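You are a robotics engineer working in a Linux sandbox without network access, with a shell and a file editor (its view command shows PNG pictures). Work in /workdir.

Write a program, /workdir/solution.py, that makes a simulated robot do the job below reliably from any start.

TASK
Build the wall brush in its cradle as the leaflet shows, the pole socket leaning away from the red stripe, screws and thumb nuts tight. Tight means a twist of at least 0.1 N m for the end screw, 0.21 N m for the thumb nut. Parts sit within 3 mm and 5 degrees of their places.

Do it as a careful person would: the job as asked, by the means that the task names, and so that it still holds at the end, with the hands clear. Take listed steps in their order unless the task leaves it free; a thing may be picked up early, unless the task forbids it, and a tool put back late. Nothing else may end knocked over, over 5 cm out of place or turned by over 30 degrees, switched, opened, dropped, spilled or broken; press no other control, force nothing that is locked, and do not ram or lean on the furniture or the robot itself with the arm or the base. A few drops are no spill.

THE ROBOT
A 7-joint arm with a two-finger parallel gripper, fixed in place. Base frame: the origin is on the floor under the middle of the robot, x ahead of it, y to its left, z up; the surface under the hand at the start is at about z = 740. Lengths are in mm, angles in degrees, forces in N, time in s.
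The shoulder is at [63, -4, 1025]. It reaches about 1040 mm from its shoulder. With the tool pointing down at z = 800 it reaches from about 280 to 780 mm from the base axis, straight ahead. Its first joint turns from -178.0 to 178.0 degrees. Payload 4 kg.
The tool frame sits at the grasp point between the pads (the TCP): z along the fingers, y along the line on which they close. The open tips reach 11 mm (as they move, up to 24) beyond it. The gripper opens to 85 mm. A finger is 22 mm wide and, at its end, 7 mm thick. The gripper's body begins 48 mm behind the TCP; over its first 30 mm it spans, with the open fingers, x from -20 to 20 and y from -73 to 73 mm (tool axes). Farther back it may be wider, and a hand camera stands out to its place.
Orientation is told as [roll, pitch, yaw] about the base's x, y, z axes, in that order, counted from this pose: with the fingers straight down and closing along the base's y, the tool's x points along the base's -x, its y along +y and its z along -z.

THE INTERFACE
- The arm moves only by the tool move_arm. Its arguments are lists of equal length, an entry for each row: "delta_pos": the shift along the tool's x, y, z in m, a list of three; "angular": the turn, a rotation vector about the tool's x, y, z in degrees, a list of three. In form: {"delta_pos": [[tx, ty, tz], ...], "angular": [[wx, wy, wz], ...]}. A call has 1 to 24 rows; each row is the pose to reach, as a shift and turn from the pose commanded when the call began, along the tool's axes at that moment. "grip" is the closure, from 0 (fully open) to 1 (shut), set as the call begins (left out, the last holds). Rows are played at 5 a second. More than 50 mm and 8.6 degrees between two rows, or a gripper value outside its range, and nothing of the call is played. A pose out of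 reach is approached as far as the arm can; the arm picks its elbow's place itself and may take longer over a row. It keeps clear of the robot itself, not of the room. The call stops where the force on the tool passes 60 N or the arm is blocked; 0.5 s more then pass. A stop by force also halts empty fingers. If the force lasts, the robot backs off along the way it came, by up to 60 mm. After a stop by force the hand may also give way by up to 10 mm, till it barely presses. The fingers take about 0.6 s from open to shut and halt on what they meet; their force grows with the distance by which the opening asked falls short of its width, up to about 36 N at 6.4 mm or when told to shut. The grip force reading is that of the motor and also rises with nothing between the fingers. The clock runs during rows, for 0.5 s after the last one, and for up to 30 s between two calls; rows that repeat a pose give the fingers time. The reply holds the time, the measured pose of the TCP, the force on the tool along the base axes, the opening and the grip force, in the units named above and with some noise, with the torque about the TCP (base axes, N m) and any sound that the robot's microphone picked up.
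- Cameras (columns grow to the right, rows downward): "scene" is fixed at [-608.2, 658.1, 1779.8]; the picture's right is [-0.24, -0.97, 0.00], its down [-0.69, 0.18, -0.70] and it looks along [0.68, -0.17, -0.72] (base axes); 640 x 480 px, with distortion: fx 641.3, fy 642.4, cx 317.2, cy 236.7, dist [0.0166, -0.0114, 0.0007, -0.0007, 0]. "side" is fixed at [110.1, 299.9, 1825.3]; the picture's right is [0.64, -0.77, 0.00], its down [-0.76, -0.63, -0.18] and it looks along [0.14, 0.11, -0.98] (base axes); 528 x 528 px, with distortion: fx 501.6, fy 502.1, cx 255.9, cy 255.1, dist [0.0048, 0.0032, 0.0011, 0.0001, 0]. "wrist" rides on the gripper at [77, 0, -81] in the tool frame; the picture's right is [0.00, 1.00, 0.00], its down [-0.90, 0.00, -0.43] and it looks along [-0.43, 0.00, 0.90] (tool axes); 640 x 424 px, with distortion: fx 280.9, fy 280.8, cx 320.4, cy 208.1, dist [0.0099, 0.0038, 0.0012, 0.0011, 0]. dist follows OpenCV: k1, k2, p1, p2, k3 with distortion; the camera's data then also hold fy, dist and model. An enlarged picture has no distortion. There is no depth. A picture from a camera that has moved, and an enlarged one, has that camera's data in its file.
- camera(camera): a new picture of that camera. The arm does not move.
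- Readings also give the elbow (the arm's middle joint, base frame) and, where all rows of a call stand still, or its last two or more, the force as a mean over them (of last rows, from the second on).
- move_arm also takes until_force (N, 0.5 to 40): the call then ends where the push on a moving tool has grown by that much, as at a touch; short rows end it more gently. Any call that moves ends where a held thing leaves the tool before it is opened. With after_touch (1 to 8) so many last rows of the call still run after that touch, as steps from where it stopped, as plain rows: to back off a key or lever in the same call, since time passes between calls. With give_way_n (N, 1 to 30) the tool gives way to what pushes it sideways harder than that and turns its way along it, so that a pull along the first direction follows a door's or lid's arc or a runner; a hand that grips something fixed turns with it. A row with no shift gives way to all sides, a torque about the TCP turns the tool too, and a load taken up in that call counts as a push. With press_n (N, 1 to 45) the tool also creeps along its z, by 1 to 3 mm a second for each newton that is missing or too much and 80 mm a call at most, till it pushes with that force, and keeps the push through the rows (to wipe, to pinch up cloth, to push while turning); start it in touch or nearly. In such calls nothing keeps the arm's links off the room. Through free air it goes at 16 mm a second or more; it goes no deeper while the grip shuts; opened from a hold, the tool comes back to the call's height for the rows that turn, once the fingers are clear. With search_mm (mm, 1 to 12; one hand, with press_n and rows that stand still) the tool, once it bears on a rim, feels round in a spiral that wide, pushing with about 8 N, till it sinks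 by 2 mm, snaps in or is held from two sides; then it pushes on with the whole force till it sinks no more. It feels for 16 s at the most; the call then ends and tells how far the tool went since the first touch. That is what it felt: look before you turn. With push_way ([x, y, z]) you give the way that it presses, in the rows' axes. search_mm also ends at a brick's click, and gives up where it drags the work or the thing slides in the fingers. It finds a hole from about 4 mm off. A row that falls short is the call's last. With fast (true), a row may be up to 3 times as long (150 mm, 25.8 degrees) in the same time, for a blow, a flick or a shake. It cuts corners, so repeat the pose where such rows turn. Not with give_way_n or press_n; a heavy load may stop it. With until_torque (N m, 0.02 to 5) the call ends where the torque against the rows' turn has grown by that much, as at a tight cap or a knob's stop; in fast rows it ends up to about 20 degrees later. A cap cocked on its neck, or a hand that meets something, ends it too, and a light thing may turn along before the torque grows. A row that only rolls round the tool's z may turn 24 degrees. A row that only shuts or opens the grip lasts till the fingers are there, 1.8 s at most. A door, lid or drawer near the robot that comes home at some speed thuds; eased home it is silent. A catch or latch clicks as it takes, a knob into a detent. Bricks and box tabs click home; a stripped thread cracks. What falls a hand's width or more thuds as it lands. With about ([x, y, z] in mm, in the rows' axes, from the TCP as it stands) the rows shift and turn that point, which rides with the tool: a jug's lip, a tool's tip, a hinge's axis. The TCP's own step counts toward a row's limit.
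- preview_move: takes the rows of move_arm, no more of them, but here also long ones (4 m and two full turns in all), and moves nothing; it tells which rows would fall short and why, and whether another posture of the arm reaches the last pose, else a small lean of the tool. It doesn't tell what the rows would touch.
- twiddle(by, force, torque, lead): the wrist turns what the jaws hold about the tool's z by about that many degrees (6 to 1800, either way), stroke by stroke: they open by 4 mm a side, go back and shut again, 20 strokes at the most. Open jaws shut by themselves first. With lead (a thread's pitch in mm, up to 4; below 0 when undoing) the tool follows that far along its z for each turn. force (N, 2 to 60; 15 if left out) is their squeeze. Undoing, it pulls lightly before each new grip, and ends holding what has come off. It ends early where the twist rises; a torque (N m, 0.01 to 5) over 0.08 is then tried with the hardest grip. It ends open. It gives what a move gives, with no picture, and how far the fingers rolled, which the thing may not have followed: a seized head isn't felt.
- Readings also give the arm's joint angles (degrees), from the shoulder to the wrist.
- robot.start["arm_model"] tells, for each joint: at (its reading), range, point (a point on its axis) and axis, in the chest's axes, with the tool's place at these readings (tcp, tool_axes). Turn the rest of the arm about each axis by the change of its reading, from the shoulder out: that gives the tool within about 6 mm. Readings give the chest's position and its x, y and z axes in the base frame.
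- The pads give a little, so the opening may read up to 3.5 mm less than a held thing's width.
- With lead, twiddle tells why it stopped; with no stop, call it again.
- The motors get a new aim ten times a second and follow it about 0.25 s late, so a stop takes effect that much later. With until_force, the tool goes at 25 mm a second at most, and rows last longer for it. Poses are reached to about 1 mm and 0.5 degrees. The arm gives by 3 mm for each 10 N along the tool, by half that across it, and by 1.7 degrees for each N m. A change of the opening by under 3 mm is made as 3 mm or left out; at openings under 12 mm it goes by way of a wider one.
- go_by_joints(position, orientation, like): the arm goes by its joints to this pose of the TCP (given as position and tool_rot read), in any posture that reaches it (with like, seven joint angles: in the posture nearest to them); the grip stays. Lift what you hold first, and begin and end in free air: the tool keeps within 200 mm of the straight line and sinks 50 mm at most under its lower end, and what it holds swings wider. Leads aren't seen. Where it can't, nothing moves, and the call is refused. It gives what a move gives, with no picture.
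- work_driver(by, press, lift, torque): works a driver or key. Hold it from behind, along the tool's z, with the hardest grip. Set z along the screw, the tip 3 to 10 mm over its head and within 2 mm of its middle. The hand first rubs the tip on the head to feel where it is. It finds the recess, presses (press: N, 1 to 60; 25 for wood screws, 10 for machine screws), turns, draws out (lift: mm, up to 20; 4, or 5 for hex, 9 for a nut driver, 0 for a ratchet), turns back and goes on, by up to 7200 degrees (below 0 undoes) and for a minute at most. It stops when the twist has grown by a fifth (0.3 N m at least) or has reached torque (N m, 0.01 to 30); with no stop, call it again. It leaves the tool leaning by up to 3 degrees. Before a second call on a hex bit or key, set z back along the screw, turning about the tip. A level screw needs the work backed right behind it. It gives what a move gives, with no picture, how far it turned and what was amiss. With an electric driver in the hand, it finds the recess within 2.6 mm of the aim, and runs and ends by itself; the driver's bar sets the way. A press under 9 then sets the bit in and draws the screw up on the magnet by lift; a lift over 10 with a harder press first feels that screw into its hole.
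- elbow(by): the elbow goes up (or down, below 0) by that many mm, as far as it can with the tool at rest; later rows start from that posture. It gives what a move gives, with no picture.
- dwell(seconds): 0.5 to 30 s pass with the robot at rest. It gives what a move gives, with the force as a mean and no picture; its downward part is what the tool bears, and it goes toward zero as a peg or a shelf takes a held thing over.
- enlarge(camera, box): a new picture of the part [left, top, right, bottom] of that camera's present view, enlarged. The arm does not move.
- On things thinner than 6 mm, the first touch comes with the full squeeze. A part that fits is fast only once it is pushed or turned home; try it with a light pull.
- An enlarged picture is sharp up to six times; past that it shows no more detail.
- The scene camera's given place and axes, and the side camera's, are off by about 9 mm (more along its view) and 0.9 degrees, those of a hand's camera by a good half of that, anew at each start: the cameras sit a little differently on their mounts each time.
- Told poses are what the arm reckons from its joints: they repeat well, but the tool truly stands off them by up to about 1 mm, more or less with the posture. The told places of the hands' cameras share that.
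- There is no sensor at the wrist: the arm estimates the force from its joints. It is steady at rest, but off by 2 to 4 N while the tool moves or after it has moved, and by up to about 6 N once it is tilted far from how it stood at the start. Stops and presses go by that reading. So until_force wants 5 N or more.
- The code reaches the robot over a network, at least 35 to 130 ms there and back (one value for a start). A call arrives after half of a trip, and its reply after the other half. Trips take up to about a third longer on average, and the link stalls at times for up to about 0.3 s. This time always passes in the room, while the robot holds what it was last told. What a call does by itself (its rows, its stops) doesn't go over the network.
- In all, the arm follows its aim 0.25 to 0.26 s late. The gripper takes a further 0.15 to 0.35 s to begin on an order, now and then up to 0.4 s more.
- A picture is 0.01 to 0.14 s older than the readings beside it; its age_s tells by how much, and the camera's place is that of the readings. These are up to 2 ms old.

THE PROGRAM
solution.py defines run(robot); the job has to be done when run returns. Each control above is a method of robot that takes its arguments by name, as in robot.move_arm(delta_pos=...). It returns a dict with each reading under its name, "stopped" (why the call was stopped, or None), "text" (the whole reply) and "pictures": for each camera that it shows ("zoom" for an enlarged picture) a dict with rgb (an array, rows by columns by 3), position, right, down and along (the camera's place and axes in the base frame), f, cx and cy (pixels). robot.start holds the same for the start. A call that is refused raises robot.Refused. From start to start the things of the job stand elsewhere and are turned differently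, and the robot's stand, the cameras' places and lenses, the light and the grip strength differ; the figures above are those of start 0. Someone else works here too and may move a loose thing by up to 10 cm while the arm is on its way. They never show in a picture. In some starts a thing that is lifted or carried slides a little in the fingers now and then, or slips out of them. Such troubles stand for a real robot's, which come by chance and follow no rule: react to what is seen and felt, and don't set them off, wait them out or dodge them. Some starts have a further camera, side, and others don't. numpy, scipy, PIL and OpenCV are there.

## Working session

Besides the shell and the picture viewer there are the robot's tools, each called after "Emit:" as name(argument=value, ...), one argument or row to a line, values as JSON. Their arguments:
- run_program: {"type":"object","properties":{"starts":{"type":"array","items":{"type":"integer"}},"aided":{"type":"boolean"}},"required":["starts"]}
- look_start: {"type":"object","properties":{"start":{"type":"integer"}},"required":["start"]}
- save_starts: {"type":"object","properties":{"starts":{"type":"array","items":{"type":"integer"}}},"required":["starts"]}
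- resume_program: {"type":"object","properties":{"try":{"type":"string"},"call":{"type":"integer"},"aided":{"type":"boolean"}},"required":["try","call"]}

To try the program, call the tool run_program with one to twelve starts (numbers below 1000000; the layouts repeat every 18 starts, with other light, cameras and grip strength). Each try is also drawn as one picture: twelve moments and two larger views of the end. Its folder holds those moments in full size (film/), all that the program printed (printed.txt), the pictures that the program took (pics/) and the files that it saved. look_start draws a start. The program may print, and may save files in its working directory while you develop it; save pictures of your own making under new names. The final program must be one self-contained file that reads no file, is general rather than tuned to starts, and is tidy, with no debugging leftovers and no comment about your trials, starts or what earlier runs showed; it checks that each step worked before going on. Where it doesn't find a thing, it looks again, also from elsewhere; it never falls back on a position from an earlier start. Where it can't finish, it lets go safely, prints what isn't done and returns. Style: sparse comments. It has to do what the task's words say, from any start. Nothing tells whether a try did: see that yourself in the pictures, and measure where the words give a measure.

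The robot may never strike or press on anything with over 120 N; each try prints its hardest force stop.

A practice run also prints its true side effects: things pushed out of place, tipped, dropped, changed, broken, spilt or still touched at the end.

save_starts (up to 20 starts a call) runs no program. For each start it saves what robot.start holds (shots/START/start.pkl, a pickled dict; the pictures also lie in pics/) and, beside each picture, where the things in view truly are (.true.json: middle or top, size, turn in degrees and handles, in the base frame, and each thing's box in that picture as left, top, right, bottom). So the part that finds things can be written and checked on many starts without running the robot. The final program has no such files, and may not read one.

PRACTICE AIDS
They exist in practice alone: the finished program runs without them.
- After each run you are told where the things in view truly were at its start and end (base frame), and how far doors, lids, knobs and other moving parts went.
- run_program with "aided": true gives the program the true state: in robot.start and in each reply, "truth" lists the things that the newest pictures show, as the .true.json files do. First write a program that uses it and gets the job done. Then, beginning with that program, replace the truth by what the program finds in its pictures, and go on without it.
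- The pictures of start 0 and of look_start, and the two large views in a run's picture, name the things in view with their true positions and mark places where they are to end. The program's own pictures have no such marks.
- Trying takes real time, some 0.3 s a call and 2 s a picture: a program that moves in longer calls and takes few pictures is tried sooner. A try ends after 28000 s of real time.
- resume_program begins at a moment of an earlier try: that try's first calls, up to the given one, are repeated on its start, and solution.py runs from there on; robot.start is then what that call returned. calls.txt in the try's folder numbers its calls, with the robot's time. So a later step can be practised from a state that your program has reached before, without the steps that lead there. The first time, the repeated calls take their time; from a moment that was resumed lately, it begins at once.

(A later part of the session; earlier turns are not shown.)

```bash
cd /workdir; cat dev/p1_geo.py dev/p2_arm.py
```

```text
"""Builds the wall brush in its cradle, guided by the wrist camera. Lengths in mm, angles in degrees."""
import collections
import functools
import itertools

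import cv2
import numpy as np
from scipy import ndimage
from scipy.spatial.transform import Rotation

UP = np.array([0.0, 0.0, 1.0])
TOOL_DOWN = np.diag([-1.0, 1.0, -1.0, 1.0])


class Trouble(Exception):
    """A step did not work out."""


# ---------------------------------------------------------------- geometry

def shift(x=0.0, y=0.0, z=0.0):
    T = np.eye(4)
    T[:3, 3] = x, y, z
    return T


def turn(x=0.0, y=0.0, z=0.0):
    """The turn given by a rotation vector."""
    T = np.eye(4)
    T[:3, :3] = cv2.Rodrigues(np.radians(np.array([x, y, z], float)))[0]
    return T


def twist(v):
    return shift(*v[:3]) @ turn(*v[3:6])


def untwist(T):
    return np.r_[T[:3, 3], Rotation.from_matrix(T[:3, :3]).as_rotvec(degrees=True)]


def inv(T):
    out = np.eye(4)
    out[:3, :3] = T[:3, :3].T
    out[:3, 3] = -T[:3, :3].T @ T[:3, 3]
    return out


def apply(T, points):
    return np.asarray(points, float) @ T[:3, :3].T + T[:3, 3]


def norm(v):
    return np.linalg.norm(v, axis=-1)


def unit(v):
    v = np.asarray(v, float)
    return v / np.maximum(norm(v), 1e-9)[..., None]


def wrap(angle, period=360.0):
    return (angle + period / 2) % period - period / 2


def bearing(v):
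    return np.degrees(np.arctan2(v[..., 1], v[..., 0]))


def heading(T):
    return float(bearing(T[:3, 0]))


def slope(T):
    return float(np.degrees(np.arccos(np.clip(T[2, 2], -1, 1))))


def gap(A, B):
    """Distance and angle between two poses."""
    v = untwist(inv(A) @ B)
    return norm(v[:3]), norm(v[3:])


def tool_pose(position, yaw, lean=(0.0, 0.0)):
    """Fingers down at this yaw, then swung so that they point along the level vector lean by its length."""
    return shift(*position) @ turn(lean[1], -lean[0], 0) @ turn(z=yaw) @ TOOL_DOWN


def yaw_and_lean(T):
    z = T[:3, 2]
    lean = unit(z[:2]) * np.degrees(np.arccos(np.clip(-z[2], -1, 1)))
    return heading(turn(-lean[1], lean[0], 0) @ T @ TOOL_DOWN), lean


def polar(radius, angle):
    return radius * np.array([np.cos(np.radians(angle)), np.sin(np.radians(angle))])


def box(x, y, z):
    """A box as (pose, half sizes); each argument is a (low, high) pair or a half size."""
    ends = np.array([(-a, a) if np.isscalar(a) else sorted(a) for a in (x, y, z)], float)
    return shift(*ends.mean(1)), (ends[:, 1] - ends[:, 0]) / 2


def bar(a, b, half_x, half_y):
    """A box from a to b, both given as (y, z)."""
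    (y, z), (dy, dz) = np.add(a, b) / 2, np.subtract(b, a)
    return (shift(0, y, z) @ turn(x=-np.degrees(np.arctan2(dy, dz))),
            np.array([half_x, half_y, np.hypot(dy, dz) / 2]))


def placed(T, boxes):
    return [(T @ pose, half) for pose, half in boxes]


def skin(boxes, spacing):
    """Points that cover the faces of the boxes."""
    out = []
    for pose, half in boxes:
        axes = [np.linspace(-h, h, int(np.ceil(2 * h / spacing)) + 1) for h in half]
        grid = np.stack(np.meshgrid(*axes), -1).reshape(-1, 3)
        out.append(apply(pose, grid[(np.abs(grid) >= half - 1e-6).any(1)]))
    return np.concatenate(out)


def distance(points, boxes):
    """Signed distance from each point to the nearest box."""
    best = np.full(points.shape[:-1], 1e3, np.float32)
    points = points.astype(np.float32)
    for pose, half in boxes:
        back = inv(pose).astype(np.float32)
        d = np.abs(points @ back[:3, :3].T + back[:3, 3]) - half.astype(np.float32)
        outside = np.maximum(d, 0)
        deepest = np.maximum(np.maximum(d[..., 0], d[..., 1]), d[..., 2])
        best = np.minimum(best, np.sqrt(np.einsum('...i,...i', outside, outside)) + np.minimum(deepest, 0))
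    return best


def inset(outline, points):
    """How far the points lie inside a convex outline."""
    sides = unit(np.roll(outline, -1, 0) - outline)
    inward = sides[:, ::-1] * [-1, 1]
    return (points[..., :2] @ inward.T - (outline * inward).sum(1)).min(-1)


def hidden(eye, points, boxes, margin=0.0):
    """Which points lie behind a box as seen from the eye."""
    out = np.zeros(len(points), bool)
    for pose, half in boxes:
        back = inv(pose)
        start = apply(back, eye)
        ray = apply(back, points) - start
        ray[np.abs(ray) < 1e-9] = 1e-9
        a, b = (-half - margin - start) / ray, (half + margin - start) / ray
        enter, leave = np.minimum(a, b).max(1), np.maximum(a, b).min(1)
        out |= (enter < leave) & (enter > 0) & (enter < 1)
    return out


# ---------------------------------------------------------------- the hand

def fingertip(opening):
    """How far the tips reach beyond the TCP."""
    return float(np.sqrt(57.5 ** 2 - (opening / 2 - 5.7) ** 2) - 33.3)


def finger_boxes(opening):
    tip, out = fingertip(opening), []
    knuckle = np.array([62, -63 - 24 * opening / 85])
    for side in (1, -1):
        y, mirror = side * opening / 2, np.array([side, 1])
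        out += [box(11, (y, y + side * 7.5), (tip - 16, tip)),
                box(11, (y, y + side * 13), (tip - 38, tip - 16)),
                box(14, (y, y + side * 27), (tip - 56, tip - 38)),
                bar((y + side * 24, tip - 46), knuckle * mirror, 14, 9),
                bar((y + side * 8, tip - 44), (side * 13, -77), 20, 7)]
    return out


PALM = [box(20, 45, (-100, -52)), box(36, 40, (-142, -72))]
HAND_BODY = PALM + [box(44, 44, (-355, -142)), box((35, 90), 48, (-172, -132)), box((-60, -35), 24, (-150, -95)),
                    box((62, 108), 17, (-116, -72)), box((35, 75), 10, (-135, -95))]
BODY_POINTS = skin(HAND_BODY, 23)


@functools.lru_cache(None)
def finger_points(opening):
    fingers = finger_boxes(opening)
    return np.r_[skin(fingers[::5], 5.6), skin(fingers, 14)]


# ---------------------------------------------------------------- the arm

class Arm:
    """Reads the robot, tells what it can reach and plays paths."""

    def __init__(self, robot):
        self.robot = robot
        self.read(robot.start)
        model = robot.start['arm_model']
        points = np.array(model['point']) + robot.start['chest position']
        self.shoulder = np.r_[points[0, :2], points[1, 2]]
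        self.upper, self.fore = norm(points[3] - points[1]), norm(points[5] - points[3])
        self.hand = norm(np.array(model['tcp']) - model['point'][5])
        self.asked, self.load = self.opening, None

    def read(self, reply):
        self.reply = reply
        if reply.get('position') is not None:
            self.pose = shift(*reply['position'])
            self.pose[:3, :3] = Rotation.from_euler('xyz', reply['tool_rot'], degrees=True).as_matrix()
            self.pose = self.pose @ TOOL_DOWN
            self.opening = reply['gripper_width']
            self.force = np.array(reply['contact_force'])
            self.joints = np.array(reply['joint angles'])
            self.elbow = np.array(reply['elbow'])
        return reply

    def call(self, control, **arguments):
        try:
            reply = self.read(getattr(self.robot, control)(**arguments))
        except self.robot.Refused as refusal:
            raise Trouble(f'{control} was refused: {refusal}')
        if self.load is not None and self.opening < self.load - 3.5:
            self.load = None
            raise Trouble('it slipped from the fingers')
        return reply

    def posture(self, poses):
        """Joint angles and elbow places for these poses, with the elbow at its highest."""
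        poses = np.asarray(poses).reshape(-1, 4, 4)
        z, y = poses[:, :3, 2], poses[:, :3, 1]
        d = poses[:, :3, 3] - self.hand * z - self.shoulder
        a, b, length = self.upper, self.fore, norm(d)
        bend = np.arccos(np.clip((length ** 2 - a * a - b * b) / (2 * a * b), -1, 1))
        pitch = np.arccos(d[:, 2] / length) - np.arctan2(b * np.sin(bend), a + b * np.cos(bend))
        out = unit(d * [1, 1, 0])
        across = np.cross(UP, out)
        elbow = self.shoulder + a * (out * np.sin(pitch)[:, None] + UP * np.cos(pitch)[:, None])
        fore = out * np.sin(pitch + bend)[:, None] + UP * np.cos(pitch + bend)[:, None]
        hinge = unit(np.cross(fore, z))

        def between(u, v, axis):
            return np.arctan2((np.cross(u, v) * axis).sum(1), (u * v).sum(1))

        angles = [np.radians(bearing(d)), pitch, 0 * pitch, bend, between(across, hinge, -fore),
                  between(fore, z, hinge), between(hinge, -y, -z)]
        return np.degrees(np.stack(angles, 1)), elbow

    def slack(self, poses):
        """Degrees that each pose leaves to the nearest joint limit or singularity."""
        q = self.posture(poses)[0]
        return np.min([q[:, 3] - 12, 2 * (144 - q[:, 3]), 160 - np.abs(q[:, 4]), 113 - q[:, 5],
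                       q[:, 5] - 3 - np.minimum(np.abs(q[:, 4]) / 4, 13), 166 - np.abs(q[:, 6])], 0)

    def within_reach(self, pose):
        """The pose, drawn in or pushed out as far as the arm's length asks."""
        d = pose[:3, 3] - self.hand * pose[:3, 2] - self.shoulder
        spans = [self.upper ** 2 + self.fore ** 2 + 2 * self.upper * self.fore * np.cos(np.radians(bend))
                 for bend in (143, 12.5)]
        near, far = np.sqrt(np.maximum(np.array(spans) - d[2] ** 2, 1))
        radius = norm(d[:2])
        return shift(*(unit(d[:2]) * (np.clip(radius, near, far) - radius))) @ pose

    def raise_elbow(self):
        drop = self.posture(self.pose)[1][0, 2] - self.elbow[2]
        if drop > 6:
            self.call('elbow', by=float(drop + 5))

    def play(self, poses, rest=1, **options):
        """One row for each pose; returns why the arm stopped, or None."""
        poses = list(poses) + [poses[-1]] * rest
        while poses:
            count = min(len(poses), 24)
            rows = np.array([untwist(inv(self.pose) @ pose) for pose in poses[:count]])
            far = np.flatnonzero(norm(rows[:, 3:]) > 100)
            count = far[0] if len(far) else count
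            reply = self.call('move_arm', delta_pos=(rows[:count, :3] / 1000).tolist(),
                              angular=rows[:count, 3:].tolist(), **options)
            if reply['stopped']:
                return reply['stopped']
            if poses[count:] and np.greater(gap(self.pose, poses[count - 1]), (12, 2)).any():
                return 'a row fell short'
            poses = poses[count:]
        return None

    def line(self, goal, step=25.0, **options):
        v = untwist(inv(self.pose) @ goal)
        count = int(np.ceil(max(norm(v[:3]) / step, norm(v[3:]) / 6, 1)))
        return self.play([self.pose @ twist(v * (i + 1) / count) for i in range(count)], **options)

    def settle(self, goal, within=0.5):
        """Very short moves are not followed, so each correction comes down afresh from above."""
        if max(gap(self.pose, goal)) > 7:
            self.line(shift(z=4) @ goal, step=15)
        aim = goal
        for _ in range(4):
            if self.play([shift(z=4) @ aim, aim]):
                raise Trouble('the hand met something')
            off = untwist(inv(self.pose) @ goal)
            if norm((goal - self.pose)[:2, 3]) < within and norm(off[3:]) < 0.6:
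                return
            aim = self.pose @ twist(0.6 * off)

    def grip(self, opening):
        self.asked, self.load = opening, None
        self.play([self.pose], rest=4, grip=float(np.clip(1 - opening / 85, 0, 1)))

    def unwind(self):
        """Rolls the hand about its own axis till the last joint is well inside its range."""
        start, roll = self.pose, self.joints[6] - np.clip(self.joints[6], -60, 60)
        self.play([start @ turn(z=angle) for angle in np.linspace(0, roll, int(abs(roll) / 8) + 2)[1:]])
        self.raise_elbow()

    def sweep(self, start, goal, laps=0):
        """Poses from start to goal, a row apart, turning the long way round if laps is not 0."""
        (yaw0, lean0), (yaw1, lean1) = yaw_and_lean(start), yaw_and_lean(goal)
        spin, way = wrap(yaw1 - yaw0) + 360 * laps, goal[:3, 3] - start[:3, 3]
        count = int(np.ceil(max(norm(way) / 28, np.hypot(spin, norm(lean1 - lean0)) / 6, 1)))
        return [self.within_reach(tool_pose(start[:3, 3] + t * way, yaw0 + t * spin, lean0 + t * (lean1 - lean0)))
                for t in np.arange(1, count) / count] + [goal]

    def link(self, start, goal):
        """A sweep that the joints can follow, or None."""
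        for laps in (0, 1, -1):
            path = self.sweep(start, goal, laps)
            q = self.posture([start] + path)[0]
            if self.slack(path).min() > min(-1, self.slack(start)[0] - 1) and np.abs(np.diff(q, axis=0)).max() < 40:
                return path
        return None

    def clearance(self, poses, points, boxes):
        """For each pose, the least distance of the points (tool frame) and the forearm from the boxes."""
        poses = np.asarray(poses).reshape(-1, 4, 4)
        wrist, elbow = poses[:, :3, 3] - self.hand * poses[:, :3, 2], self.posture(poses)[1]
        forearm = wrist[:, None] + np.linspace(0, 1, 7)[:, None] * (elbow - wrist)[:, None]
        cloud = points @ poses[:, :3, :3].transpose(0, 2, 1) + poses[:, None, :3, 3]
        low, high = cloud.min((0, 1)), cloud.max((0, 1))
        near = [(pose, half) for pose, half in boxes
                if (np.abs(pose[:3, 3] - (low + high) / 2) - np.abs(pose[:3, :3]) @ half < (high - low) / 2 + 45).all()]
        return np.minimum(np.minimum(distance(cloud, near).min(1), distance(forearm, boxes).min(1) - 55), 45)

    def route(self, goal, points, boxes):
        """A free path to the goal: up, over and down, as low as it can be."""
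        start = self.pose
        ends = self.clearance([start, goal], points, boxes)

        def free(path, margin):
            steps = np.array([start] + path)
            run = np.cumsum(norm(np.diff(steps[:, :3, 3], axis=0))
                            + 100 * norm(np.diff(steps[:, :3, :2], axis=0).reshape(-1, 6)))
            need = np.minimum(np.minimum(ends[0] - 2 + 0.2 * run, ends[1] - 2 + 0.2 * (run[-1] - run)), margin)
            return (self.clearance(path, points, boxes) >= need).all()

        def raised(pose, height):
            return self.within_reach(shift(z=max(height - pose[2, 3], 0)) @ pose)

        def candidates():
            yield 22, [goal]
            base = max(start[2, 3], goal[2, 3])
            for margin, extra in itertools.product((22, 10), (0, 30, 60, 100, 150, 210, 280)):
                yield margin, [raised(start, base + extra), raised(goal, base + extra), goal]
            random = np.random.default_rng(0)
            for margin in np.linspace(22, 4, 300):
                height = base + random.uniform(0, 280)
                middle = (start[:3, 3] + goal[:3, 3]) / 2 + random.normal(0, 110, 3)
                via = tool_pose([*middle[:2], height], random.uniform(0, 360), random.normal(0, 14, 2))
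                yield margin, [raised(start, random.uniform(start[2, 3], height)), self.within_reach(via),
                               raised(goal, random.uniform(goal[2, 3], height)), goal]

        for margin, stops in candidates():
            path = []
            for stop in stops:
                last = path[-1] if path else start
                leg = [] if path and max(gap(last, stop)) < 0.01 else self.link(last, stop)
                if leg is None:
                    break
                path += leg
            else:
                if free(path, margin):
                    return path
        raise Trouble('no free way was found')

    def travel(self, goal, points, boxes):
        for _ in range(4):
            path = self.route(goal, points, boxes)
            while path:
                stopped = self.play(path[:14], rest=0 if path[14:] else 1)
                if stopped and 'force' in stopped:
                    raise Trouble('the hand met something on its way')
                self.raise_elbow()
                if stopped or gap(self.pose, path[:14][-1])[0] > 12:
                    break
                path = path[14:]
            if max(gap(self.pose, goal)) < 3:
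                return
            self.mend_posture()
        raise Trouble('the arm did not get to its goal')

    def mend_posture(self):
        """Brings the joints back to the elbow-up posture that all plans assume."""
        wanted = self.posture(self.pose)[0][0]
        wanted[6] = np.clip(wanted[6], -172, 172)
        if np.abs(wanted - self.joints).max() > 45:
            angles = Rotation.from_matrix((self.pose @ TOOL_DOWN)[:3, :3]).as_euler('xyz', degrees=True)
            self.call('go_by_joints', position=self.pose[:3, 3].tolist(), orientation=angles.tolist(),
                      like=wanted.tolist())
```

```bash
cd /workdir; cat dev/p3_eye.py dev/p4_parts.py dev/p5_fit.py
```

```text
# ---------------------------------------------------------------- pictures

def camera_pose(picture):
    T = shift(*picture['position'])
    u, _, v = np.linalg.svd(np.array([picture['right'], picture['down'], picture['along']]).T)
    T[:3, :3] = u @ v
    return T


class Eye:
    """The wrist camera: its told mount, the error of that mount, and how it renders the table's colour."""

    def __init__(self, arm):
        self.arm = arm
        self.whole = arm.robot.start['pictures']['wrist']
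        self.told_mount = inv(arm.pose) @ camera_pose(self.whole)
        self.error = np.eye(4)
        self.balance = np.ones(3, np.float32)

    @property
    def mount(self):
        return self.told_mount @ self.error

    def pixels(self, points, tool):
        """Where points fall in the whole picture, and how deep they lie."""
        p = apply(inv(tool @ self.mount), points)
        depth = np.maximum(p[:, 2:], 1)
        return p[:, :2] / depth * self.whole['f'] + [self.whole['cx'], self.whole['cy']], depth[:, 0]

    def balance_on(self, views):
        """Scales the colours so that the table, the commonest brown, reads (130, 100, 70)."""
        rgb = np.concatenate([view.rgb[view.unveiled()][::7] for view in views])
        r, g, b = rgb.T
        brown = (r > 1.08 * g) & (r < 1.7 * g) & (r > 1.42 * b) & (g < 2 * b) & (g > 30)
        if brown.sum() < 500:
            raise Trouble('the table was not seen')
        self.balance = (np.array([130, 100, 70]) / np.median(rgb[brown], 0)).astype(np.float32)

    def look(self, points=None):
        """A picture, enlarged on these points."""
        size = np.array(self.whole['rgb'].shape[1::-1], float)
        middle, half = size / 2, size / 2
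        if points is not None:
            seen = np.clip(self.pixels(points, self.arm.pose)[0], 0, size)
            low, high = seen.min(0), seen.max(0)
            half = size / 2 * np.clip(((high - low) / size).max(), 1 / 6, 1)
            middle = np.clip((low + high) / 2, half, size - half)
        edges = [int(round(v)) for v in np.r_[middle - half, middle + half]]
        reply = self.arm.call('enlarge', camera='wrist', box=edges)
        return View(self, reply['pictures']['zoom'], self.arm.opening)


class View:
    def __init__(self, eye, picture, opening):
        self.eye, self.opening = eye, opening
        self.rgb = picture['rgb'].astype(np.float32)
        self.f, self.centre = picture['f'], np.array([picture['cx'], picture['cy']])
        self.tool = camera_pose(picture) @ inv(eye.told_mount)

    @property
    def camera(self):
        return self.tool @ self.eye.mount

    def colours(self):
        return self.rgb * self.eye.balance

    def open(self):
        return self.unveiled().astype(np.float32)

    def project(self, points):
        p = apply(inv(self.camera), points)
        return p[..., :2] / np.maximum(p[..., 2:], 1) * self.f + self.centre

    def cast(self, pixels, height):
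        """The points at this height that the pixels show."""
        camera = self.camera
        rays = np.c_[(np.asarray(pixels, float) - self.centre) / self.f, np.ones(len(pixels))] @ camera[:3, :3].T
        return camera[:3, 3] + rays * ((height - camera[2, 3]) / np.minimum(rays[:, 2], -0.02))[:, None]

    def inside(self, pixels, border=0.0):
        return ((pixels >= border) & (pixels <= np.array(self.rgb.shape[1::-1]) - 1 - border)).all(-1)

    def hand(self):
        return placed(self.tool, finger_boxes(self.opening) + PALM)

    def unveiled(self, boxes=(), grow=2):
        """The pixels that neither the hand nor these boxes cover."""
        mask = np.ones(self.rgb.shape[:2], np.uint8)
        signs = np.array(list(itertools.product((-1, 1), repeat=3)))
        for pose, half in self.hand() + list(boxes):
            corners = apply(pose, signs * (half + grow))
            if (apply(inv(self.camera), corners)[:, 2] > 1).any():
                cv2.fillConvexPoly(mask, cv2.convexHull(np.clip(self.project(corners), -2e4, 2e4).astype(np.int32)), 0)
        return mask > 0


def sample(image, pixels):
    maps = pixels.reshape(-1, pixels.shape[-2], 2).astype(np.float32)
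    out = cv2.remap(image, maps[..., 0], maps[..., 1], cv2.INTER_LINEAR, borderMode=cv2.BORDER_REPLICATE)
    return out.reshape(pixels.shape[:-1] + image.shape[2:])


# ---------------------------------------------------------------- the parts

def tinted(rgb, tint):
    """Which colours are of this tint; the table counts as (130, 100, 70)."""
    r, g, b = np.moveaxis(rgb + 1.0, -1, 0)
    grey = (b > 0.69 * r) & (b < 1.15 * r)
    brown = (b > 0.38 * r) & (b < 0.66 * r) & (r < 1.7 * g)
    return {'red': lambda: (r > 2.1 * g) & (r > 45),
            'blue': lambda: (b > 1.25 * r) & (b > 35),
            'yellow': lambda: (b < 0.53 * g) & (g > 55) & (r < 1.8 * g),
            'white': lambda: grey & (g > 118),
            'dark': lambda: grey & (g < 115),
            'wood': lambda: brown & (g > 122),
            'table': lambda: brown & (g < 135),
            'steel': lambda: np.clip(((g + b) / (r + 7) - 1.25) / 0.35, 0, 1)}[tint]()


def rectangle(length, width, x=0.0, y=0.0):
    return np.array([[1, 1], [-1, 1], [-1, -1], [1, -1]]) * [length / 2, width / 2] + [x, y]


def circle(diameter, x=0.0, y=0.0):
    return polar(diameter / 2, np.arange(0, 360, 15)).T + [x, y]


def lathe(*profile):
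    """The corners of a round body, given by pairs of z and diameter."""
    return np.array([[*point, z] for z, diameter in profile for point in circle(diameter)])


class Shape:
    """A kind of part: the tint, height and outlines of its top face, and the boxes that it fills."""

    def __init__(self, name, tint, top, outline, holes=(), boxes=None, period=180, veils=(), solids=()):
        self.name = name
        self.tint, self.top, self.outline, self.holes, self.period = tint, top, outline, list(holes), period
        low, high = outline.min(0), outline.max(0)
        self.boxes = boxes or [box((low[0], high[0]), (low[1], high[1]), (0, top))]
        self.veils, self.solids = list(veils), solids
        self.radius = norm(outline).max()
        points, normals = [], []
        for polygon, sign in [(outline, 1)] + [(hole, -1) for hole in holes]:
            for a, b in zip(polygon, np.roll(polygon, -1, 0)):
                length, along = norm(b - a), unit(b - a)
                steps = [length / 2] if length < 8 else np.linspace(2.5, length - 2.5, int(min(length / 1.8, 45)))
                points += [[*(a + along * s), top] for s in steps]
                normals += [[sign * along[1], -sign * along[0], 0]] * len(steps)
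        self.rim, self.outward = np.array(points), np.array(normals)


SCREW_HOLES, STUDS, WINDOWS = (-136, 136), (-54, 54), (-96, -48, 0, 48, 96)
LEDGE = 40.0
TUBE = shift(z=6) @ turn(x=-25)
TUBE_BOX = placed(TUBE, [box(15, 15, (0, 92))])
STUD_BOXES = [box((x - 4, x + 4), 4, (15, 35)) for x in STUDS]
POST_BOXES = [box((x * 125, x * 159), 34, (0, 49)) for x in (-1, 1)]
BLOCK_BOXES = [box(23, 18, (38, 48)), box(20, 15, (26, 38)), box(18, 13, (0, 26))]
HANDLE_BOX = [box(16, 14, (84, 190))]
SCREW_AXIS = shift(-13, 0, 2.3) @ turn(y=82)  # the lying screw's tip, with z toward its head

CRADLE = Shape('cradle', 'red', 8.4, rectangle(170, 18, y=-34), period=360, veils=POST_BOXES,
               boxes=[box(165, 45, (0, 8))] + POST_BOXES)
FRAME = Shape('frame', 'blue', 12, rectangle(300, 50),
              [rectangle(41, 31, x) for x in WINDOWS] + [circle(6, x) for x in SCREW_HOLES])
BACK = Shape('back', 'blue', 15, rectangle(300, 50), [circle(6.8, x) for x in SCREW_HOLES], veils=STUD_BOXES,
             boxes=[box(150, 25, (0, 15))] + STUD_BOXES)
WHITE = Shape('white block', 'white', 48, rectangle(45.7, 35.7), boxes=BLOCK_BOXES)
BLACK = Shape('black block', 'dark', 48, rectangle(44.6, 34.7), boxes=BLOCK_BOXES)
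YELLOW = Shape('yellow block', 'yellow', 48, rectangle(45.7, 35.7), boxes=BLOCK_BOXES)
SOCKET = Shape('socket', 'white', 7, rectangle(140, 44), [circle(9.6, x) for x in STUDS], period=360,
               veils=TUBE_BOX + [box(19, 21, (6, 24))], boxes=[box(70, 22, (0, 7))] + TUBE_BOX)
NUT = Shape('thumb nut', 'dark', 17, circle(27.6), [circle(9)], period=0)
SCREW = Shape('screw', 'steel', 4.5,
              np.array([[8, 2.3], [-13, 2.3], [-13, -2.3], [8, -2.3], [8, -4.6], [12.5, -4.6], [12.5, 4.6], [8, 4.6]]),
              period=360, boxes=placed(SCREW_AXIS, [box(3, 3, (0, 21)), box(5.5, 5.5, (21, 26))]),
              solids=[apply(SCREW_AXIS, lathe((0, 3.6), (2, 5.9), (21, 5.9))),
                      apply(SCREW_AXIS, lathe((21, 10.8), (24.3, 10.8), (26, 8.6)))])
HEAD = Shape('screw head', 'steel', 0, circle(11), period=0, boxes=[box(5.5, 5.5, (-9, 0))],
             solids=[lathe((-5, 10.8), (-1.7, 10.8), (0, 8.6))])
DRIVER = Shape('screwdriver', 'red', 180, circle(28), period=0, boxes=HANDLE_BOX + [box(3, 3, (0, 84))],
               solids=[lathe((0, 1), (8.5, 6), (60, 6))])
TOOL_BLOCK = Shape('tool block', 'wood', 70, rectangle(105, 70), veils=placed(shift(z=6), HANDLE_BOX))
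SCREW_BLOCK = Shape('screw block', 'wood', 18, rectangle(80, 36))
REST = Shape('frame rest', 'dark', 12,
             np.array([[85, 9], [-85, 9], [-85, 30], [-95, 30], [-95, -30], [-85, -30], [-85, -9],
                       [85, -9], [85, -30], [95, -30], [95, 30], [85, 30]], float),
             boxes=[box(85, 9, (0, 12)), box((85, 95), 30, (0, 12)), box((-95, -85), 30, (0, 12))])
LEAFLET = Shape('leaflet', 'white', 8, rectangle(420, 14, y=9), period=360,
                boxes=placed(turn(x=-30), [box(218, (-2, 10), (0, 310))]) + [box(218, (0, 195), (0, 6))])


# ---------------------------------------------------------------- finding and fitting

class Plan:
    """A top-down grid over a patch of the table, onto which pictures are laid."""

    def __init__(self, middle, half, cell):
        self.middle, self.cell = middle, cell
        self.xs, self.ys = [np.arange(-h, h + cell / 2, cell) for h in half]

    def points(self, height):
        x, y = np.meshgrid(self.xs, self.ys)
        return apply(self.middle, np.stack([x, y, np.full_like(x, height)], -1))

    def paint(self, views, height, feature):
        """The mean of a feature over the views, steep looks counting most; 0 where nothing was seen."""
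        points = self.points(height)
        total, weight = np.zeros((2,) + points.shape[:2], np.float32)
        for view in views:
            pixels, rays = view.project(points), view.camera[:3, 3] - points
            w = view.inside(pixels) * sample(view.open, pixels)
            w = w * np.clip(rays[..., 2] / norm(rays), 0, 1) ** 6
            total += w * sample(feature(view).astype(np.float32), pixels)
            weight += w
        return total / (weight + 0.01)

    def stencil(self, polygons, holes, yaw, radius):
        size = int((radius + 12) / self.cell)
        image = np.zeros((2 * size + 1,) * 2, np.uint8)
        for value, group in ((255, polygons), (0, holes)):
            for polygon in group:
                corners = polygon @ turn(z=yaw)[:2, :2].T / self.cell + size
                cv2.fillPoly(image, [np.round(corners * 16).astype(np.int32)], value, cv2.LINE_4, 4)
        return image > 0

    def peaks(self, scores, yaws, apart, count):
        """The best places as (score, pose), at least this far apart."""
        best, which = np.max(scores, 0), np.argmax(scores, 0)
        out = []
        for _ in range(count):
            row, col = np.unravel_index(best.argmax(), best.shape)
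            pose = self.middle @ shift(self.xs[col], self.ys[row]) @ turn(z=yaws[which[row, col]])
            out.append((float(best[row, col]), pose))
            best[np.hypot(*np.meshgrid(self.xs - self.xs[col], self.ys - self.ys[row])) < apart] = -9
        return out

    def match(self, shape, views, count=1, allowed=True, yaws=None, raised=0.0):
        """Places where the shape's top face, and not its surroundings, shows its tint."""
        image = self.paint(views, shape.top + raised, lambda view: tinted(view.colours, shape.tint))
        if yaws is None:
            yaws = np.arange(0, shape.period or 1, min(np.degrees(1.5 * self.cell / shape.radius), 12))
        scores = []
        for yaw in yaws:
            face = self.stencil([shape.outline], shape.holes, yaw, shape.radius)
            ring = ~face & (ndimage.distance_transform_edt(~face) * self.cell < 7)
            kernel = (face / face.sum() - (2 if shape is SCREW else 1) * ring / ring.sum()).astype(np.float32)
            scores.append(cv2.filter2D(image, -1, kernel, borderType=cv2.BORDER_REPLICATE) * allowed)
        return [(score, shift(z=raised) @ pose) for score, pose in self.peaks(scores, yaws, 24, count)]


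def profiles(view, points, outward, along, reach):
    """Colours on short lines across the edges: line middles, directions, steps and the colours."""
    pixels = view.project(points)
    tangent = unit(view.project(points + 0.3 * along) - pixels)
    normal = tangent[:, ::-1] * [1, -1]
    normal *= np.sign(((view.project(points + 0.3 * outward) - pixels) * normal).sum(1))[:, None]
    span = int(np.ceil(reach)) + 5
    steps = np.arange(-span, span + 1.0)
    line = pixels[:, None] + steps[:, None] * normal[:, None]
    colours = np.mean([sample(view.colours, line + k * tangent[:, None]) for k in (-2, -1, 0, 1, 2)], 0)
    return pixels, normal, steps, colours


def ridges(colours):
    """How fast the colour changes, where that peaks, and the peak's offset from the step."""
    change = norm(ndimage.gaussian_filter1d(colours, 0.9, axis=1, order=1, mode='nearest'))
    before, after = np.roll(change, 1, 1), np.roll(change, -1, 1)
    peak = (change >= before) & (change > after)
    peak[:, :4] = peak[:, -4:] = False
    return change, peak, np.clip(0.5 * (after - before) / np.maximum(2 * change - before - after, 1e-6), -0.5, 0.5)


def scale_at(view, point):
    """Pixels to the millimetre."""
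    return view.f / max(apply(inv(view.camera), point)[2], 30)


def trace(view, shape, pose, reach, veils):
    """Finds the rim of the top face near where the pose puts it: (points, pixels, normals, share found)."""
    points, outward = apply(pose, shape.rim), shape.outward @ pose[:3, :3].T
    eye = view.camera[:3, 3]
    seen = view.inside(view.project(points), 6) & ~hidden(eye, points, view.hand() + placed(pose, shape.veils), 1.2)
    seen &= ~hidden(eye, points, veils, 0.5)
    if seen.sum() < 4:
        return shape.rim[:0], np.zeros((0, 2)), np.zeros((0, 2)), 0
    points, outward = points[seen], outward[seen]
    pixels, normal, steps, colours = profiles(view, points, outward, np.cross(pose[:3, 2], outward),
                                              max(reach * scale_at(view, points.mean(0)), 2))
    change, peak, offset = ridges(colours)
    within, beyond = np.roll(colours, 3, 1), np.roll(colours, -3, 1)
    contrast = norm(within - beyond) / (norm(within) + 15)
    good = peak & tinted(within, shape.tint) & (contrast > 0.1)
    good &= ~tinted(beyond, shape.tint) | (norm(beyond) < 0.88 * norm(within))
    good &= change > 0.3 * (change * good).max(1, keepdims=True)
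    found, first = good.any(1), good.argmax(1)
    pixels = pixels + (steps[first] + offset[np.arange(len(first)), first])[:, None] * normal
    return shape.rim[seen][found], pixels[found], normal[found], len(points)


def misses(view, pose, traced):
    points, pixels, normal, _ = traced
    return ((view.project(apply(pose, points)) - pixels) * normal).sum(1)


def solve(residuals, x, spread, cut, trust):
    """Robust least squares; x is drawn toward 0 by its spread, and residuals beyond cut do not count."""
    for _ in range(4):
        r = residuals(x)
        J = np.array([(residuals(x + 0.01 * e) - r) / 0.01 for e in np.eye(len(x))]).T
        w = trust * np.clip(1 - (r / cut) ** 2, 0, 1) ** 2
        x = x - np.linalg.solve(J.T @ (J * w[:, None]) + np.diag(spread ** -2.0), J.T @ (w * r) + x / spread ** 2)
    return x


STANDING = (30, 30, 0.05, 0.02, 0.02, 20)
LEANING = (30, 30, 8, 15, 5, 20)


def fit(shape, pose, views, spread=STANDING, reaches=(5, 2.5, 1, 0.6), veils=(), held=False):
    """Refines a pose (in the tool's frame if held); returns it with the share of the rim that bears it out."""
    x, spread = np.zeros(6), np.array(spread, float)
    bases = [view.tool @ pose if held else pose for view in views]
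    scales = np.array([scale_at(view, apply(base, [0, 0, shape.top])) for view, base in zip(views, bases)])
    share = 0.0
    for reach in reaches:
        traces = [trace(view, shape, base @ twist(x), reach, veils) for view, base in zip(views, bases)]
        counts = np.array([len(traced[0]) for traced in traces])
        if counts.sum() < 8:
            return pose, 0.0

        def residuals(v):
            return np.concatenate([misses(view, base @ twist(v), traced) / scale
                                   for view, base, traced, scale in zip(views, bases, traces, scales)])

        x = solve(residuals, x, spread, np.repeat(np.maximum(1.3 * reach, 2 / scales), counts),
                  np.repeat(8 / (counts + 10) / (0.12 ** 2 + (0.3 / scales) ** 2), counts))
        close = np.abs(residuals(x)) < np.repeat(np.maximum(0.4, 0.9 / scales), counts)
        share = close.sum() / max(sum(traced[3] for traced in traces), 25)
    return pose @ twist(x), float(share)


def silhouette(view, shape, pose, veils):
    """Points on the part (in its own frame) that make up its outline in the picture, with their normals there."""
    hulls, points, normals = [], [], []
    for solid in shape.solids:
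        pixels = view.project(apply(pose, solid)).astype(np.float32)
        order = cv2.convexHull(pixels, returnPoints=False)[:, 0]
        hulls.append(pixels[order])
        corners, sides = solid[np.r_[order, order[0]]], np.roll(hulls[-1], -1, 0) - hulls[-1]
        run = np.r_[0, np.cumsum(norm(sides))]
        steps = np.arange(0.1, run[-1], max(0.03 * shape.radius * scale_at(view, pose[:3, 3]), 1.5))
        points.append(np.stack([np.interp(steps, run, column) for column in corners.T], 1))
        normals.append(unit(sides[np.searchsorted(run, steps) - 1])[:, ::-1] * [1, -1])
    points, normals = np.concatenate(points), np.concatenate(normals)
    places = apply(pose, points)
    pixels = view.project(places)
    seen = view.inside(pixels, 5) & ~hidden(view.camera[:3, 3], places, view.hand() + list(veils), 0.4)
    for hull in hulls:
        seen &= inset(hull, pixels) < 0.5
    return points[seen], normals[seen]


def edge_field(view, blur):
    """How the colour changes at each pixel, as the xx, xy and yy of its structure tensor."""
    logs = cv2.GaussianBlur(np.log(view.colours + 20), None, blur)
    logs = (logs + 2 * (logs - logs.mean(2, keepdims=True))) * blur
    dy, dx = np.gradient(logs, axis=(0, 1))
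    return np.stack([(dx * dx).mean(2), (dx * dy).mean(2), (dy * dy).mean(2)], -1)


def snug(shape, pose, view, spread, veils=()):
    """Moves a pose within its spread till the part's outline lies on edges; returns it with a mark from 0 to 1."""
    random, spread = np.random.default_rng(0), np.array(spread, float)
    scale, best, mark = scale_at(view, pose[:3, 3]), np.zeros(6), 0.0
    size = norm(spread * np.r_[1, 1, 1, [np.radians(shape.radius)] * 3])
    for shrink in (1, 0.3, 0.1, 0.04):
        points, normals = silhouette(view, shape, pose @ twist(best), veils)
        if len(points) < 12:
            return pose, 0.0
        field = edge_field(view, max(0.05 * shrink * size * scale, 0.15 * scale, 1))
        tries = best + shrink * spread * np.r_[np.zeros((1, 6)), random.normal(0, 0.7, (3000, 6))]
        moved = points @ Rotation.from_rotvec(tries[:, 3:], degrees=True).as_matrix().transpose(0, 2, 1)
        xx, xy, yy = np.moveaxis(sample(field, view.project(apply(pose, moved + tries[:, None, :3]))), -1, 0)
        across = xx * normals[:, 0] ** 2 + 2 * xy * normals.prod(1) + yy * normals[:, 1] ** 2
        edge = np.sqrt(np.abs(across)) - np.sqrt(np.abs(xx + yy - across))
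        marks = (edge / (np.abs(edge) + 0.03)).mean(1)
        winner = np.argmax(marks - 0.01 * ((tries / (spread + 1e-6)) ** 2).sum(1))
        best, mark = tries[winner], marks[winner]
    return pose @ twist(best), float(mark)


def calibrate(eye, views, cradle):
    """Finds the camera's mounting error and the cradle's pose from views of the stripe."""
    spread, x = np.array([6, 6, 6, 1, 1, 1, 30, 30, 0.1, 0.02, 0.02, 10]), np.zeros(12)
    for reach in (14, 8, 4, 2, 1):
        eye.error = twist(x)
        traces = [trace(view, CRADLE, cradle @ twist(x[6:]), reach, ()) for view in views]
        counts = [len(traced[0]) for traced in traces]
        scales = [scale_at(view, cradle[:3, 3]) for view in views]
        ends = np.concatenate([np.abs(traced[0][:, 0]) > 84 for traced in traces])

        def residuals(v):
            eye.error = twist(v)
            return np.concatenate([misses(view, cradle @ twist(v[6:]), traced) / scale
                                   for view, traced, scale in zip(views, traces, scales)])

        x = solve(residuals, x, spread, 1.5 * reach, np.repeat([30 / (n + 20) for n in counts], counts) * (1 + 3 * ends))
    close = np.abs(residuals(x)) < 0.7
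    return cradle @ twist(x[6:]), close.mean() if close[ends].sum() > 8 else 0.0
```

```bash
cd /workdir; cat dev/p6_chart.py dev/p7_bench.py
```

```text
# ---------------------------------------------------------------- the chart of the table

TABLE_TOP, TALLEST = 740.0, 280.0
SURVEYS = [(560, -90), (620, 90), (500, -90)]
STOCK = {TOOL_BLOCK: 1, BACK: 1, FRAME: 1, SOCKET: 1, YELLOW: 1, WHITE: 2, REST: 1, BLACK: 2, SCREW_BLOCK: 1,
         NUT: 2, SCREW: 2}


class Thing:
    def __init__(self, shape, pose, built=False):
        self.shape, self.pose, self.built = shape, pose, built

    @property
    def boxes(self):
        return placed(self.pose, self.shape.boxes)

    @property
    def place(self):
        return self.pose[:3, 3]


def boxes_of(things):
    return [item for thing in things for item in thing.boxes]


def find_cradle(plan, views):
    """The red stripe that has the cradle's plate beside it."""
    def plated(pose):
        return Plan(pose @ shift(y=8), (110, 25), 4).paint(
            views, 8, lambda view: tinted(view.colours, 'dark') | tinted(view.colours, 'blue')).mean()

    found = plan.match(CRADLE, views, 3)
    found += [(score, pose @ shift(y=-68) @ turn(z=180)) for score, pose in found]
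    score, pose = max(found, key=lambda item: item[0] + plated(item[1]))
    if score < 0.25:
        raise Trouble('the cradle was not seen')
    return pose


def find_leaflet(cradle, views):
    plan = Plan(cradle @ shift(y=250), (420, 150), 4)
    allowed = (np.abs(plan.xs) < 200) & (np.abs(plan.ys) < 110)[:, None]
    return plan.match(LEAFLET, views, 1, allowed, np.arange(-35, 35, 1.5))[0][1]


def find_table(cradle, views):
    """The outline of the table top."""
    plan = Plan(cradle, (750, 450), 5)
    brown = plan.paint(views, 0, lambda view: tinted(view.colours, 'table')) > 0.5
    labels = ndimage.label(ndimage.binary_closing(ndimage.binary_opening(brown), iterations=2))[0]
    largest = labels == np.bincount(labels[labels > 0], minlength=1).argmax()
    return cv2.convexHull(plan.points(0)[largest][:, :2].astype(np.float32))[:, 0]


def steepest(views, point, count=3):
    seen = [view for view in views if view.inside(view.project(point), 8)
            and not hidden(view.camera[:3, 3], point[None], view.hand())[0]]
    return sorted(seen, key=lambda view: unit(point - view.camera[:3, 3])[2])[:count]


def tube_seen(pose, views):
    """How much of the socket's tube shows where this pose puts it."""
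    points = apply(pose @ TUBE, [[x, 0, z] for x in (-11, 0, 11) for z in range(35, 85, 5)])
    return np.mean([tinted(sample(view.colours, view.project(points)[None]), 'steel').mean() for view in views])


def refine(shape, pose, views, veils=()):
    """The pose of a loose thing near this one, and a mark from 0 to 1 for how well it is seen there."""
    views = steepest(views, apply(pose, [0, 0, shape.top]))
    if not views:
        return pose, 0.0
    if shape is SCREW:
        cell = max(0.8 / scale_at(views[0], pose[:3, 3]), 0.3)
        plan = Plan(pose, (27, 21), cell)
        allowed = np.hypot(plan.xs, plan.ys[:, None]) < 7
        score, pose = plan.match(SCREW, views, 1, allowed, np.r_[-24:25:4, 156:205:4])[0]
        if cell < 0.4:
            pose, mark = max((snug(SCREW, pose @ turn(z=angle), views[0], (5, 3, 0, 0, 0, 14)) for angle in (0, 180)),
                             key=lambda found: found[1])
            return pose, min(2 * score, 1.6 * mark)
        return pose, score
    if shape is FRAME:
        return fit(shape, pose, views, LEANING, (9, 7, 5, 2.5, 1, 0.6), veils)
    if shape is SOCKET:
        pose = max(pose, pose @ turn(z=180), key=lambda side: tube_seen(side, views))
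    return fit(shape, pose, views, veils=veils)


def spot(shape, plan, views, others, table, count):
    """The likeliest places of this kind of thing, as (mark, pose), best first."""
    points = plan.points(shape.top / 2)
    in_the_way = [thing for thing in others if not (shape is FRAME and thing.shape in (CRADLE, REST))
                  and not (shape is REST and thing.shape is FRAME)]
    allowed = (inset(table, points) > -4) & (distance(points, boxes_of(in_the_way)) > min(shape.radius / 2, 9))
    found = []
    for score, pose in plan.match(shape, views, count + 3, allowed, raised=10.0 * (shape is FRAME)):
        if score > 0.1:
            pose, share = refine(shape, pose, views, boxes_of(others))
            found.append(((score + share) / 2, pose))
    found.sort(key=lambda item: -item[0])
    return [item for i, item in enumerate(found) if all(gap(item[1], better[1])[0] > 12 for better in found[:i])]


# ---------------------------------------------------------------- looking about

def surround(point, radius):
    return np.asarray(point) + radius * np.r_[np.eye(3)[:2], -np.eye(3)[:2]]


class Bench:
    """Knows what stands where, moves the hand between these things and looks for them."""

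    def __init__(self, robot):
        self.arm = Arm(robot)
        self.eye = Eye(self.arm)
        self.things, self.cradle, self.outline = [], None, None
        self.level, self.unknown = TABLE_TOP, TALLEST
        self.held, self.in_hand = None, None

    def others(self, *without):
        return [thing for thing in self.things if thing is not self.held and thing not in without]

    def obstacles(self, *without, sunk=0.0):
        return boxes_of(self.others(*without)) + [box(3000, 3000, (0, self.level + self.unknown - sunk))]

    def bulk(self):
        """Points on the hand and on what it holds."""
        points = np.r_[finger_points(round(self.arm.opening)), BODY_POINTS]
        if self.held:
            points = np.r_[points, skin(placed(self.in_hand, self.held.shape.boxes), 14)]
        return points

    def travel(self, goal):
        self.arm.travel(goal, self.bulk(), self.obstacles())

    def view_of(self, shape, pose, margin=10.0):
        corners = skin(placed(pose, [(centre, half + margin) for centre, half in shape.boxes]), 40)
        return self.eye.look(corners)

    def vantage(self, point, away, skip=0):
        """A free pose from which the camera looks steeply down on the point."""
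        arm, sight = self.arm, apply(turn(y=-18), UP)
        outward, now = bearing(point - arm.shoulder), yaw_and_lean(arm.pose)[0]
        choices = []
        for spin, out, side in itertools.product(range(-120, 121, 30), range(0, 50, 8), (-12, 0, 12)):
            yaw, lean = outward - 180 + spin, polar(out, outward) + polar(side, outward + 90)
            pose = tool_pose((0, 0, 0), yaw, lean)
            pose[:3, 3] = point - apply(pose, self.eye.mount[:3, 3] + away * sight)
            slant = np.degrees(np.arccos(-(pose[:3, :3] @ sight)[2]))
            choices.append((slant + 0.3 * norm(lean) + 0.06 * abs(wrap(yaw - now)), pose))
        poses = np.array([pose for _, pose in sorted(choices, key=lambda choice: choice[0])])
        points, boxes = self.bulk(), self.obstacles()
        free = (pose for pose in poses[arm.slack(poses) > 3] if arm.clearance(pose, points, boxes)[0] > 25)
        for pose in itertools.islice(free, skip, None):
            return pose
        raise Trouble('there is no place to look from')

    def survey(self, radius=560.0, side=-90.0):
        """Pictures of the whole table, taken along an arc."""
        arm, views = self.arm, []
        bearings = self.middle + np.linspace(-42, 58, 7) * -np.sign(side)
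        if abs(wrap(bearing(arm.pose[:3, 3] - arm.shoulder) - bearings[0])) > 50:
            bearings = bearings[::-1]
        for angle in bearings:
            pose = tool_pose([*(arm.shoulder[:2] + polar(radius, angle)), self.level + 340], angle + side)
            self.travel(pose)
            views.append(self.eye.look(apply(pose, [[160, -350, 340], [160, 350, 340], [-200, 0, 340]])))
        return views

    def get_bearings(self):
        """Finds the cradle, calibrates the camera on its stripe and charts the table."""
        arm, scene = self.arm, self.arm.robot.start['pictures']['scene']
        rgb, camera = scene['rgb'].astype(float), camera_pose(scene)
        rows, cols = np.nonzero((rgb[..., 2] > 1.5 * rgb[..., 0]) & (rgb[..., 2] > 40))
        rays = np.c_[cols - scene['cx'], rows - scene['cy'], np.full(len(rows), scene['f'])] @ camera[:3, :3].T
        blue = camera[:3, 3] + rays * ((self.level + 15 - camera[2, 3]) / rays[:, 2:]) - arm.shoulder
        blue = blue[norm(blue[:, :2]) < 950]
        self.middle = bearing(np.median(blue, 0) if len(blue) > 50 else arm.pose[:3, 3] - arm.shoulder)
        arm.line(shift(z=max(self.level + 350 - arm.pose[2, 3], 1)) @ arm.pose)
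        arm.raise_elbow()
        arm.mend_posture()
        for radius, side in SURVEYS:
            self.things, self.unknown, self.eye.error = [], TALLEST, np.eye(4)
            views = self.survey(radius, side)
            self.eye.balance_on(views)
            plan = Plan(shift(*arm.shoulder[:2], self.level) @ turn(z=self.middle - 90) @ shift(y=560), (600, 380), 3)
            try:
                cradle = find_cradle(plan, views)
                self.things = [Thing(LEAFLET, find_leaflet(cradle, views)),
                               Thing(DRIVER, plan.match(DRIVER, views)[0][1])]
                self.unknown = 100.0
                cradle = self.calibrate(cradle)
            except Trouble as trouble:
                print(f'{trouble}; looking again')
                continue
            self.cradle, self.level = Thing(CRADLE, cradle, built=True), cradle[2, 3]
            self.things, self.unknown = [self.cradle], 0.0
            return self.chart(views)
        raise Trouble('the cradle was not found')

    def calibrate(self, cradle):
        stripe, views = apply(cradle, [0, -34, 8]), []
        facing = bearing(stripe - self.arm.shoulder) - 180
        for spin, x, y, height in [(135, 0, 0, 160), (90, 0, -140, 160), (90, 0, 140, 160), (45, 0, 0, 160),
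                                   (0, -110, 0, 130), (-45, 0, 0, 160), (-90, 0, 0, 260), (-135, 0, 0, 160)]:
            pose = tool_pose(stripe, facing + spin) @ shift(-x, -y, -height)
            if self.arm.slack(pose)[0] > 1 and self.arm.clearance(pose, self.bulk(), self.obstacles())[0] > 15:
                self.travel(pose)
                views.append(self.eye.look(apply(cradle, [[x, y, 8] for x in (-125, 125) for y in (-60, 45)])))
        cradle, share = calibrate(self.eye, views, cradle)
        note('calibrated', untwist(self.eye.error), untwist(cradle), share, len(views))  #dev
        if share < 0.6 or len(views) < 4:
            raise Trouble('the stripe was not seen well')
        return cradle

    def chart(self, views):
        """Replaces what is known of the loose things by what these pictures show."""
        cradle = self.cradle.pose
        self.outline = find_table(cradle, views)
        self.things = [thing for thing in self.things if thing.built or thing is self.held]
        self.things.append(Thing(LEAFLET, find_leaflet(cradle, views)))
        for shape, count in STOCK.items():
            count -= sum(thing.shape is shape for thing in self.things)
            if count:
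                plan = Plan(cradle @ shift(y=-20), (620, 330), 3 if shape.radius > 20 else 2)
                found = spot(shape, plan, views, self.others(), self.outline, count)
                note('chart', shape.name, [round(mark, 2) for mark, _ in found], *[err(shape, pose) for _, pose in found[:count]])  #dev
                for mark, pose in found[:count]:
                    if mark > (0.12 if shape is SCREW else 0.4):
                        self.things.append(Thing(shape, pose))
                        if shape is TOOL_BLOCK and not any(thing.shape is DRIVER for thing in self.things):
                            self.things.append(Thing(DRIVER, pose @ shift(z=6)))

    def sight(self, thing):
        """Looks at a loose thing from here; True if it is about where it was thought to be."""
        view = self.view_of(thing.shape, thing.pose)
        veils = boxes_of([other for other in self.others() if other.pose is not thing.pose])
        pose, mark = refine(thing.shape, thing.pose, [view], veils)
        note('sight', thing.shape.name, mark, untwist(inv(thing.pose) @ pose), err(thing.shape, pose), show=(view, thing.shape, pose))  #dev
        if mark > 0.45:
            thing.pose = pose
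        return mark > 0.45

    def search(self, thing):
        """Looks round the place from which a thing has gone; it is forgotten if it is not there."""
        self.things.remove(thing)
        shape, middle = thing.shape, np.r_[thing.place[:2], self.level]
        for skip in (0, 9):
            self.unknown = 100.0
            try:
                self.travel(self.vantage(middle, 330, skip))
            finally:
                self.unknown = 0.0
            view = self.eye.look(surround(middle, 130 + shape.radius))
            plan = Plan(shift(*middle), [135 + shape.radius] * 2, 3 if shape.radius > 20 else 1.5)
            found = spot(shape, plan, [view], self.others(), self.outline, 1)
            note('search', shape.name, [round(mark, 2) for mark, _ in found])  #dev
            if found and found[0][0] > (0.2 if shape is SCREW else 0.55):
                thing.pose = found[0][1]
                self.things.append(thing)
                return

    def loose(self, shape):
        """The nearest thing of this kind that is not built in yet."""
        for arc in SURVEYS + [None]:
            found = [thing for thing in self.things if thing.shape is shape and not thing.built]
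            if found:
                return min(found, key=lambda thing: norm(thing.place - self.cradle.place))
            if arc:
                self.chart(self.survey(*arc))
        raise Trouble(f'no {shape.name} was found')
```

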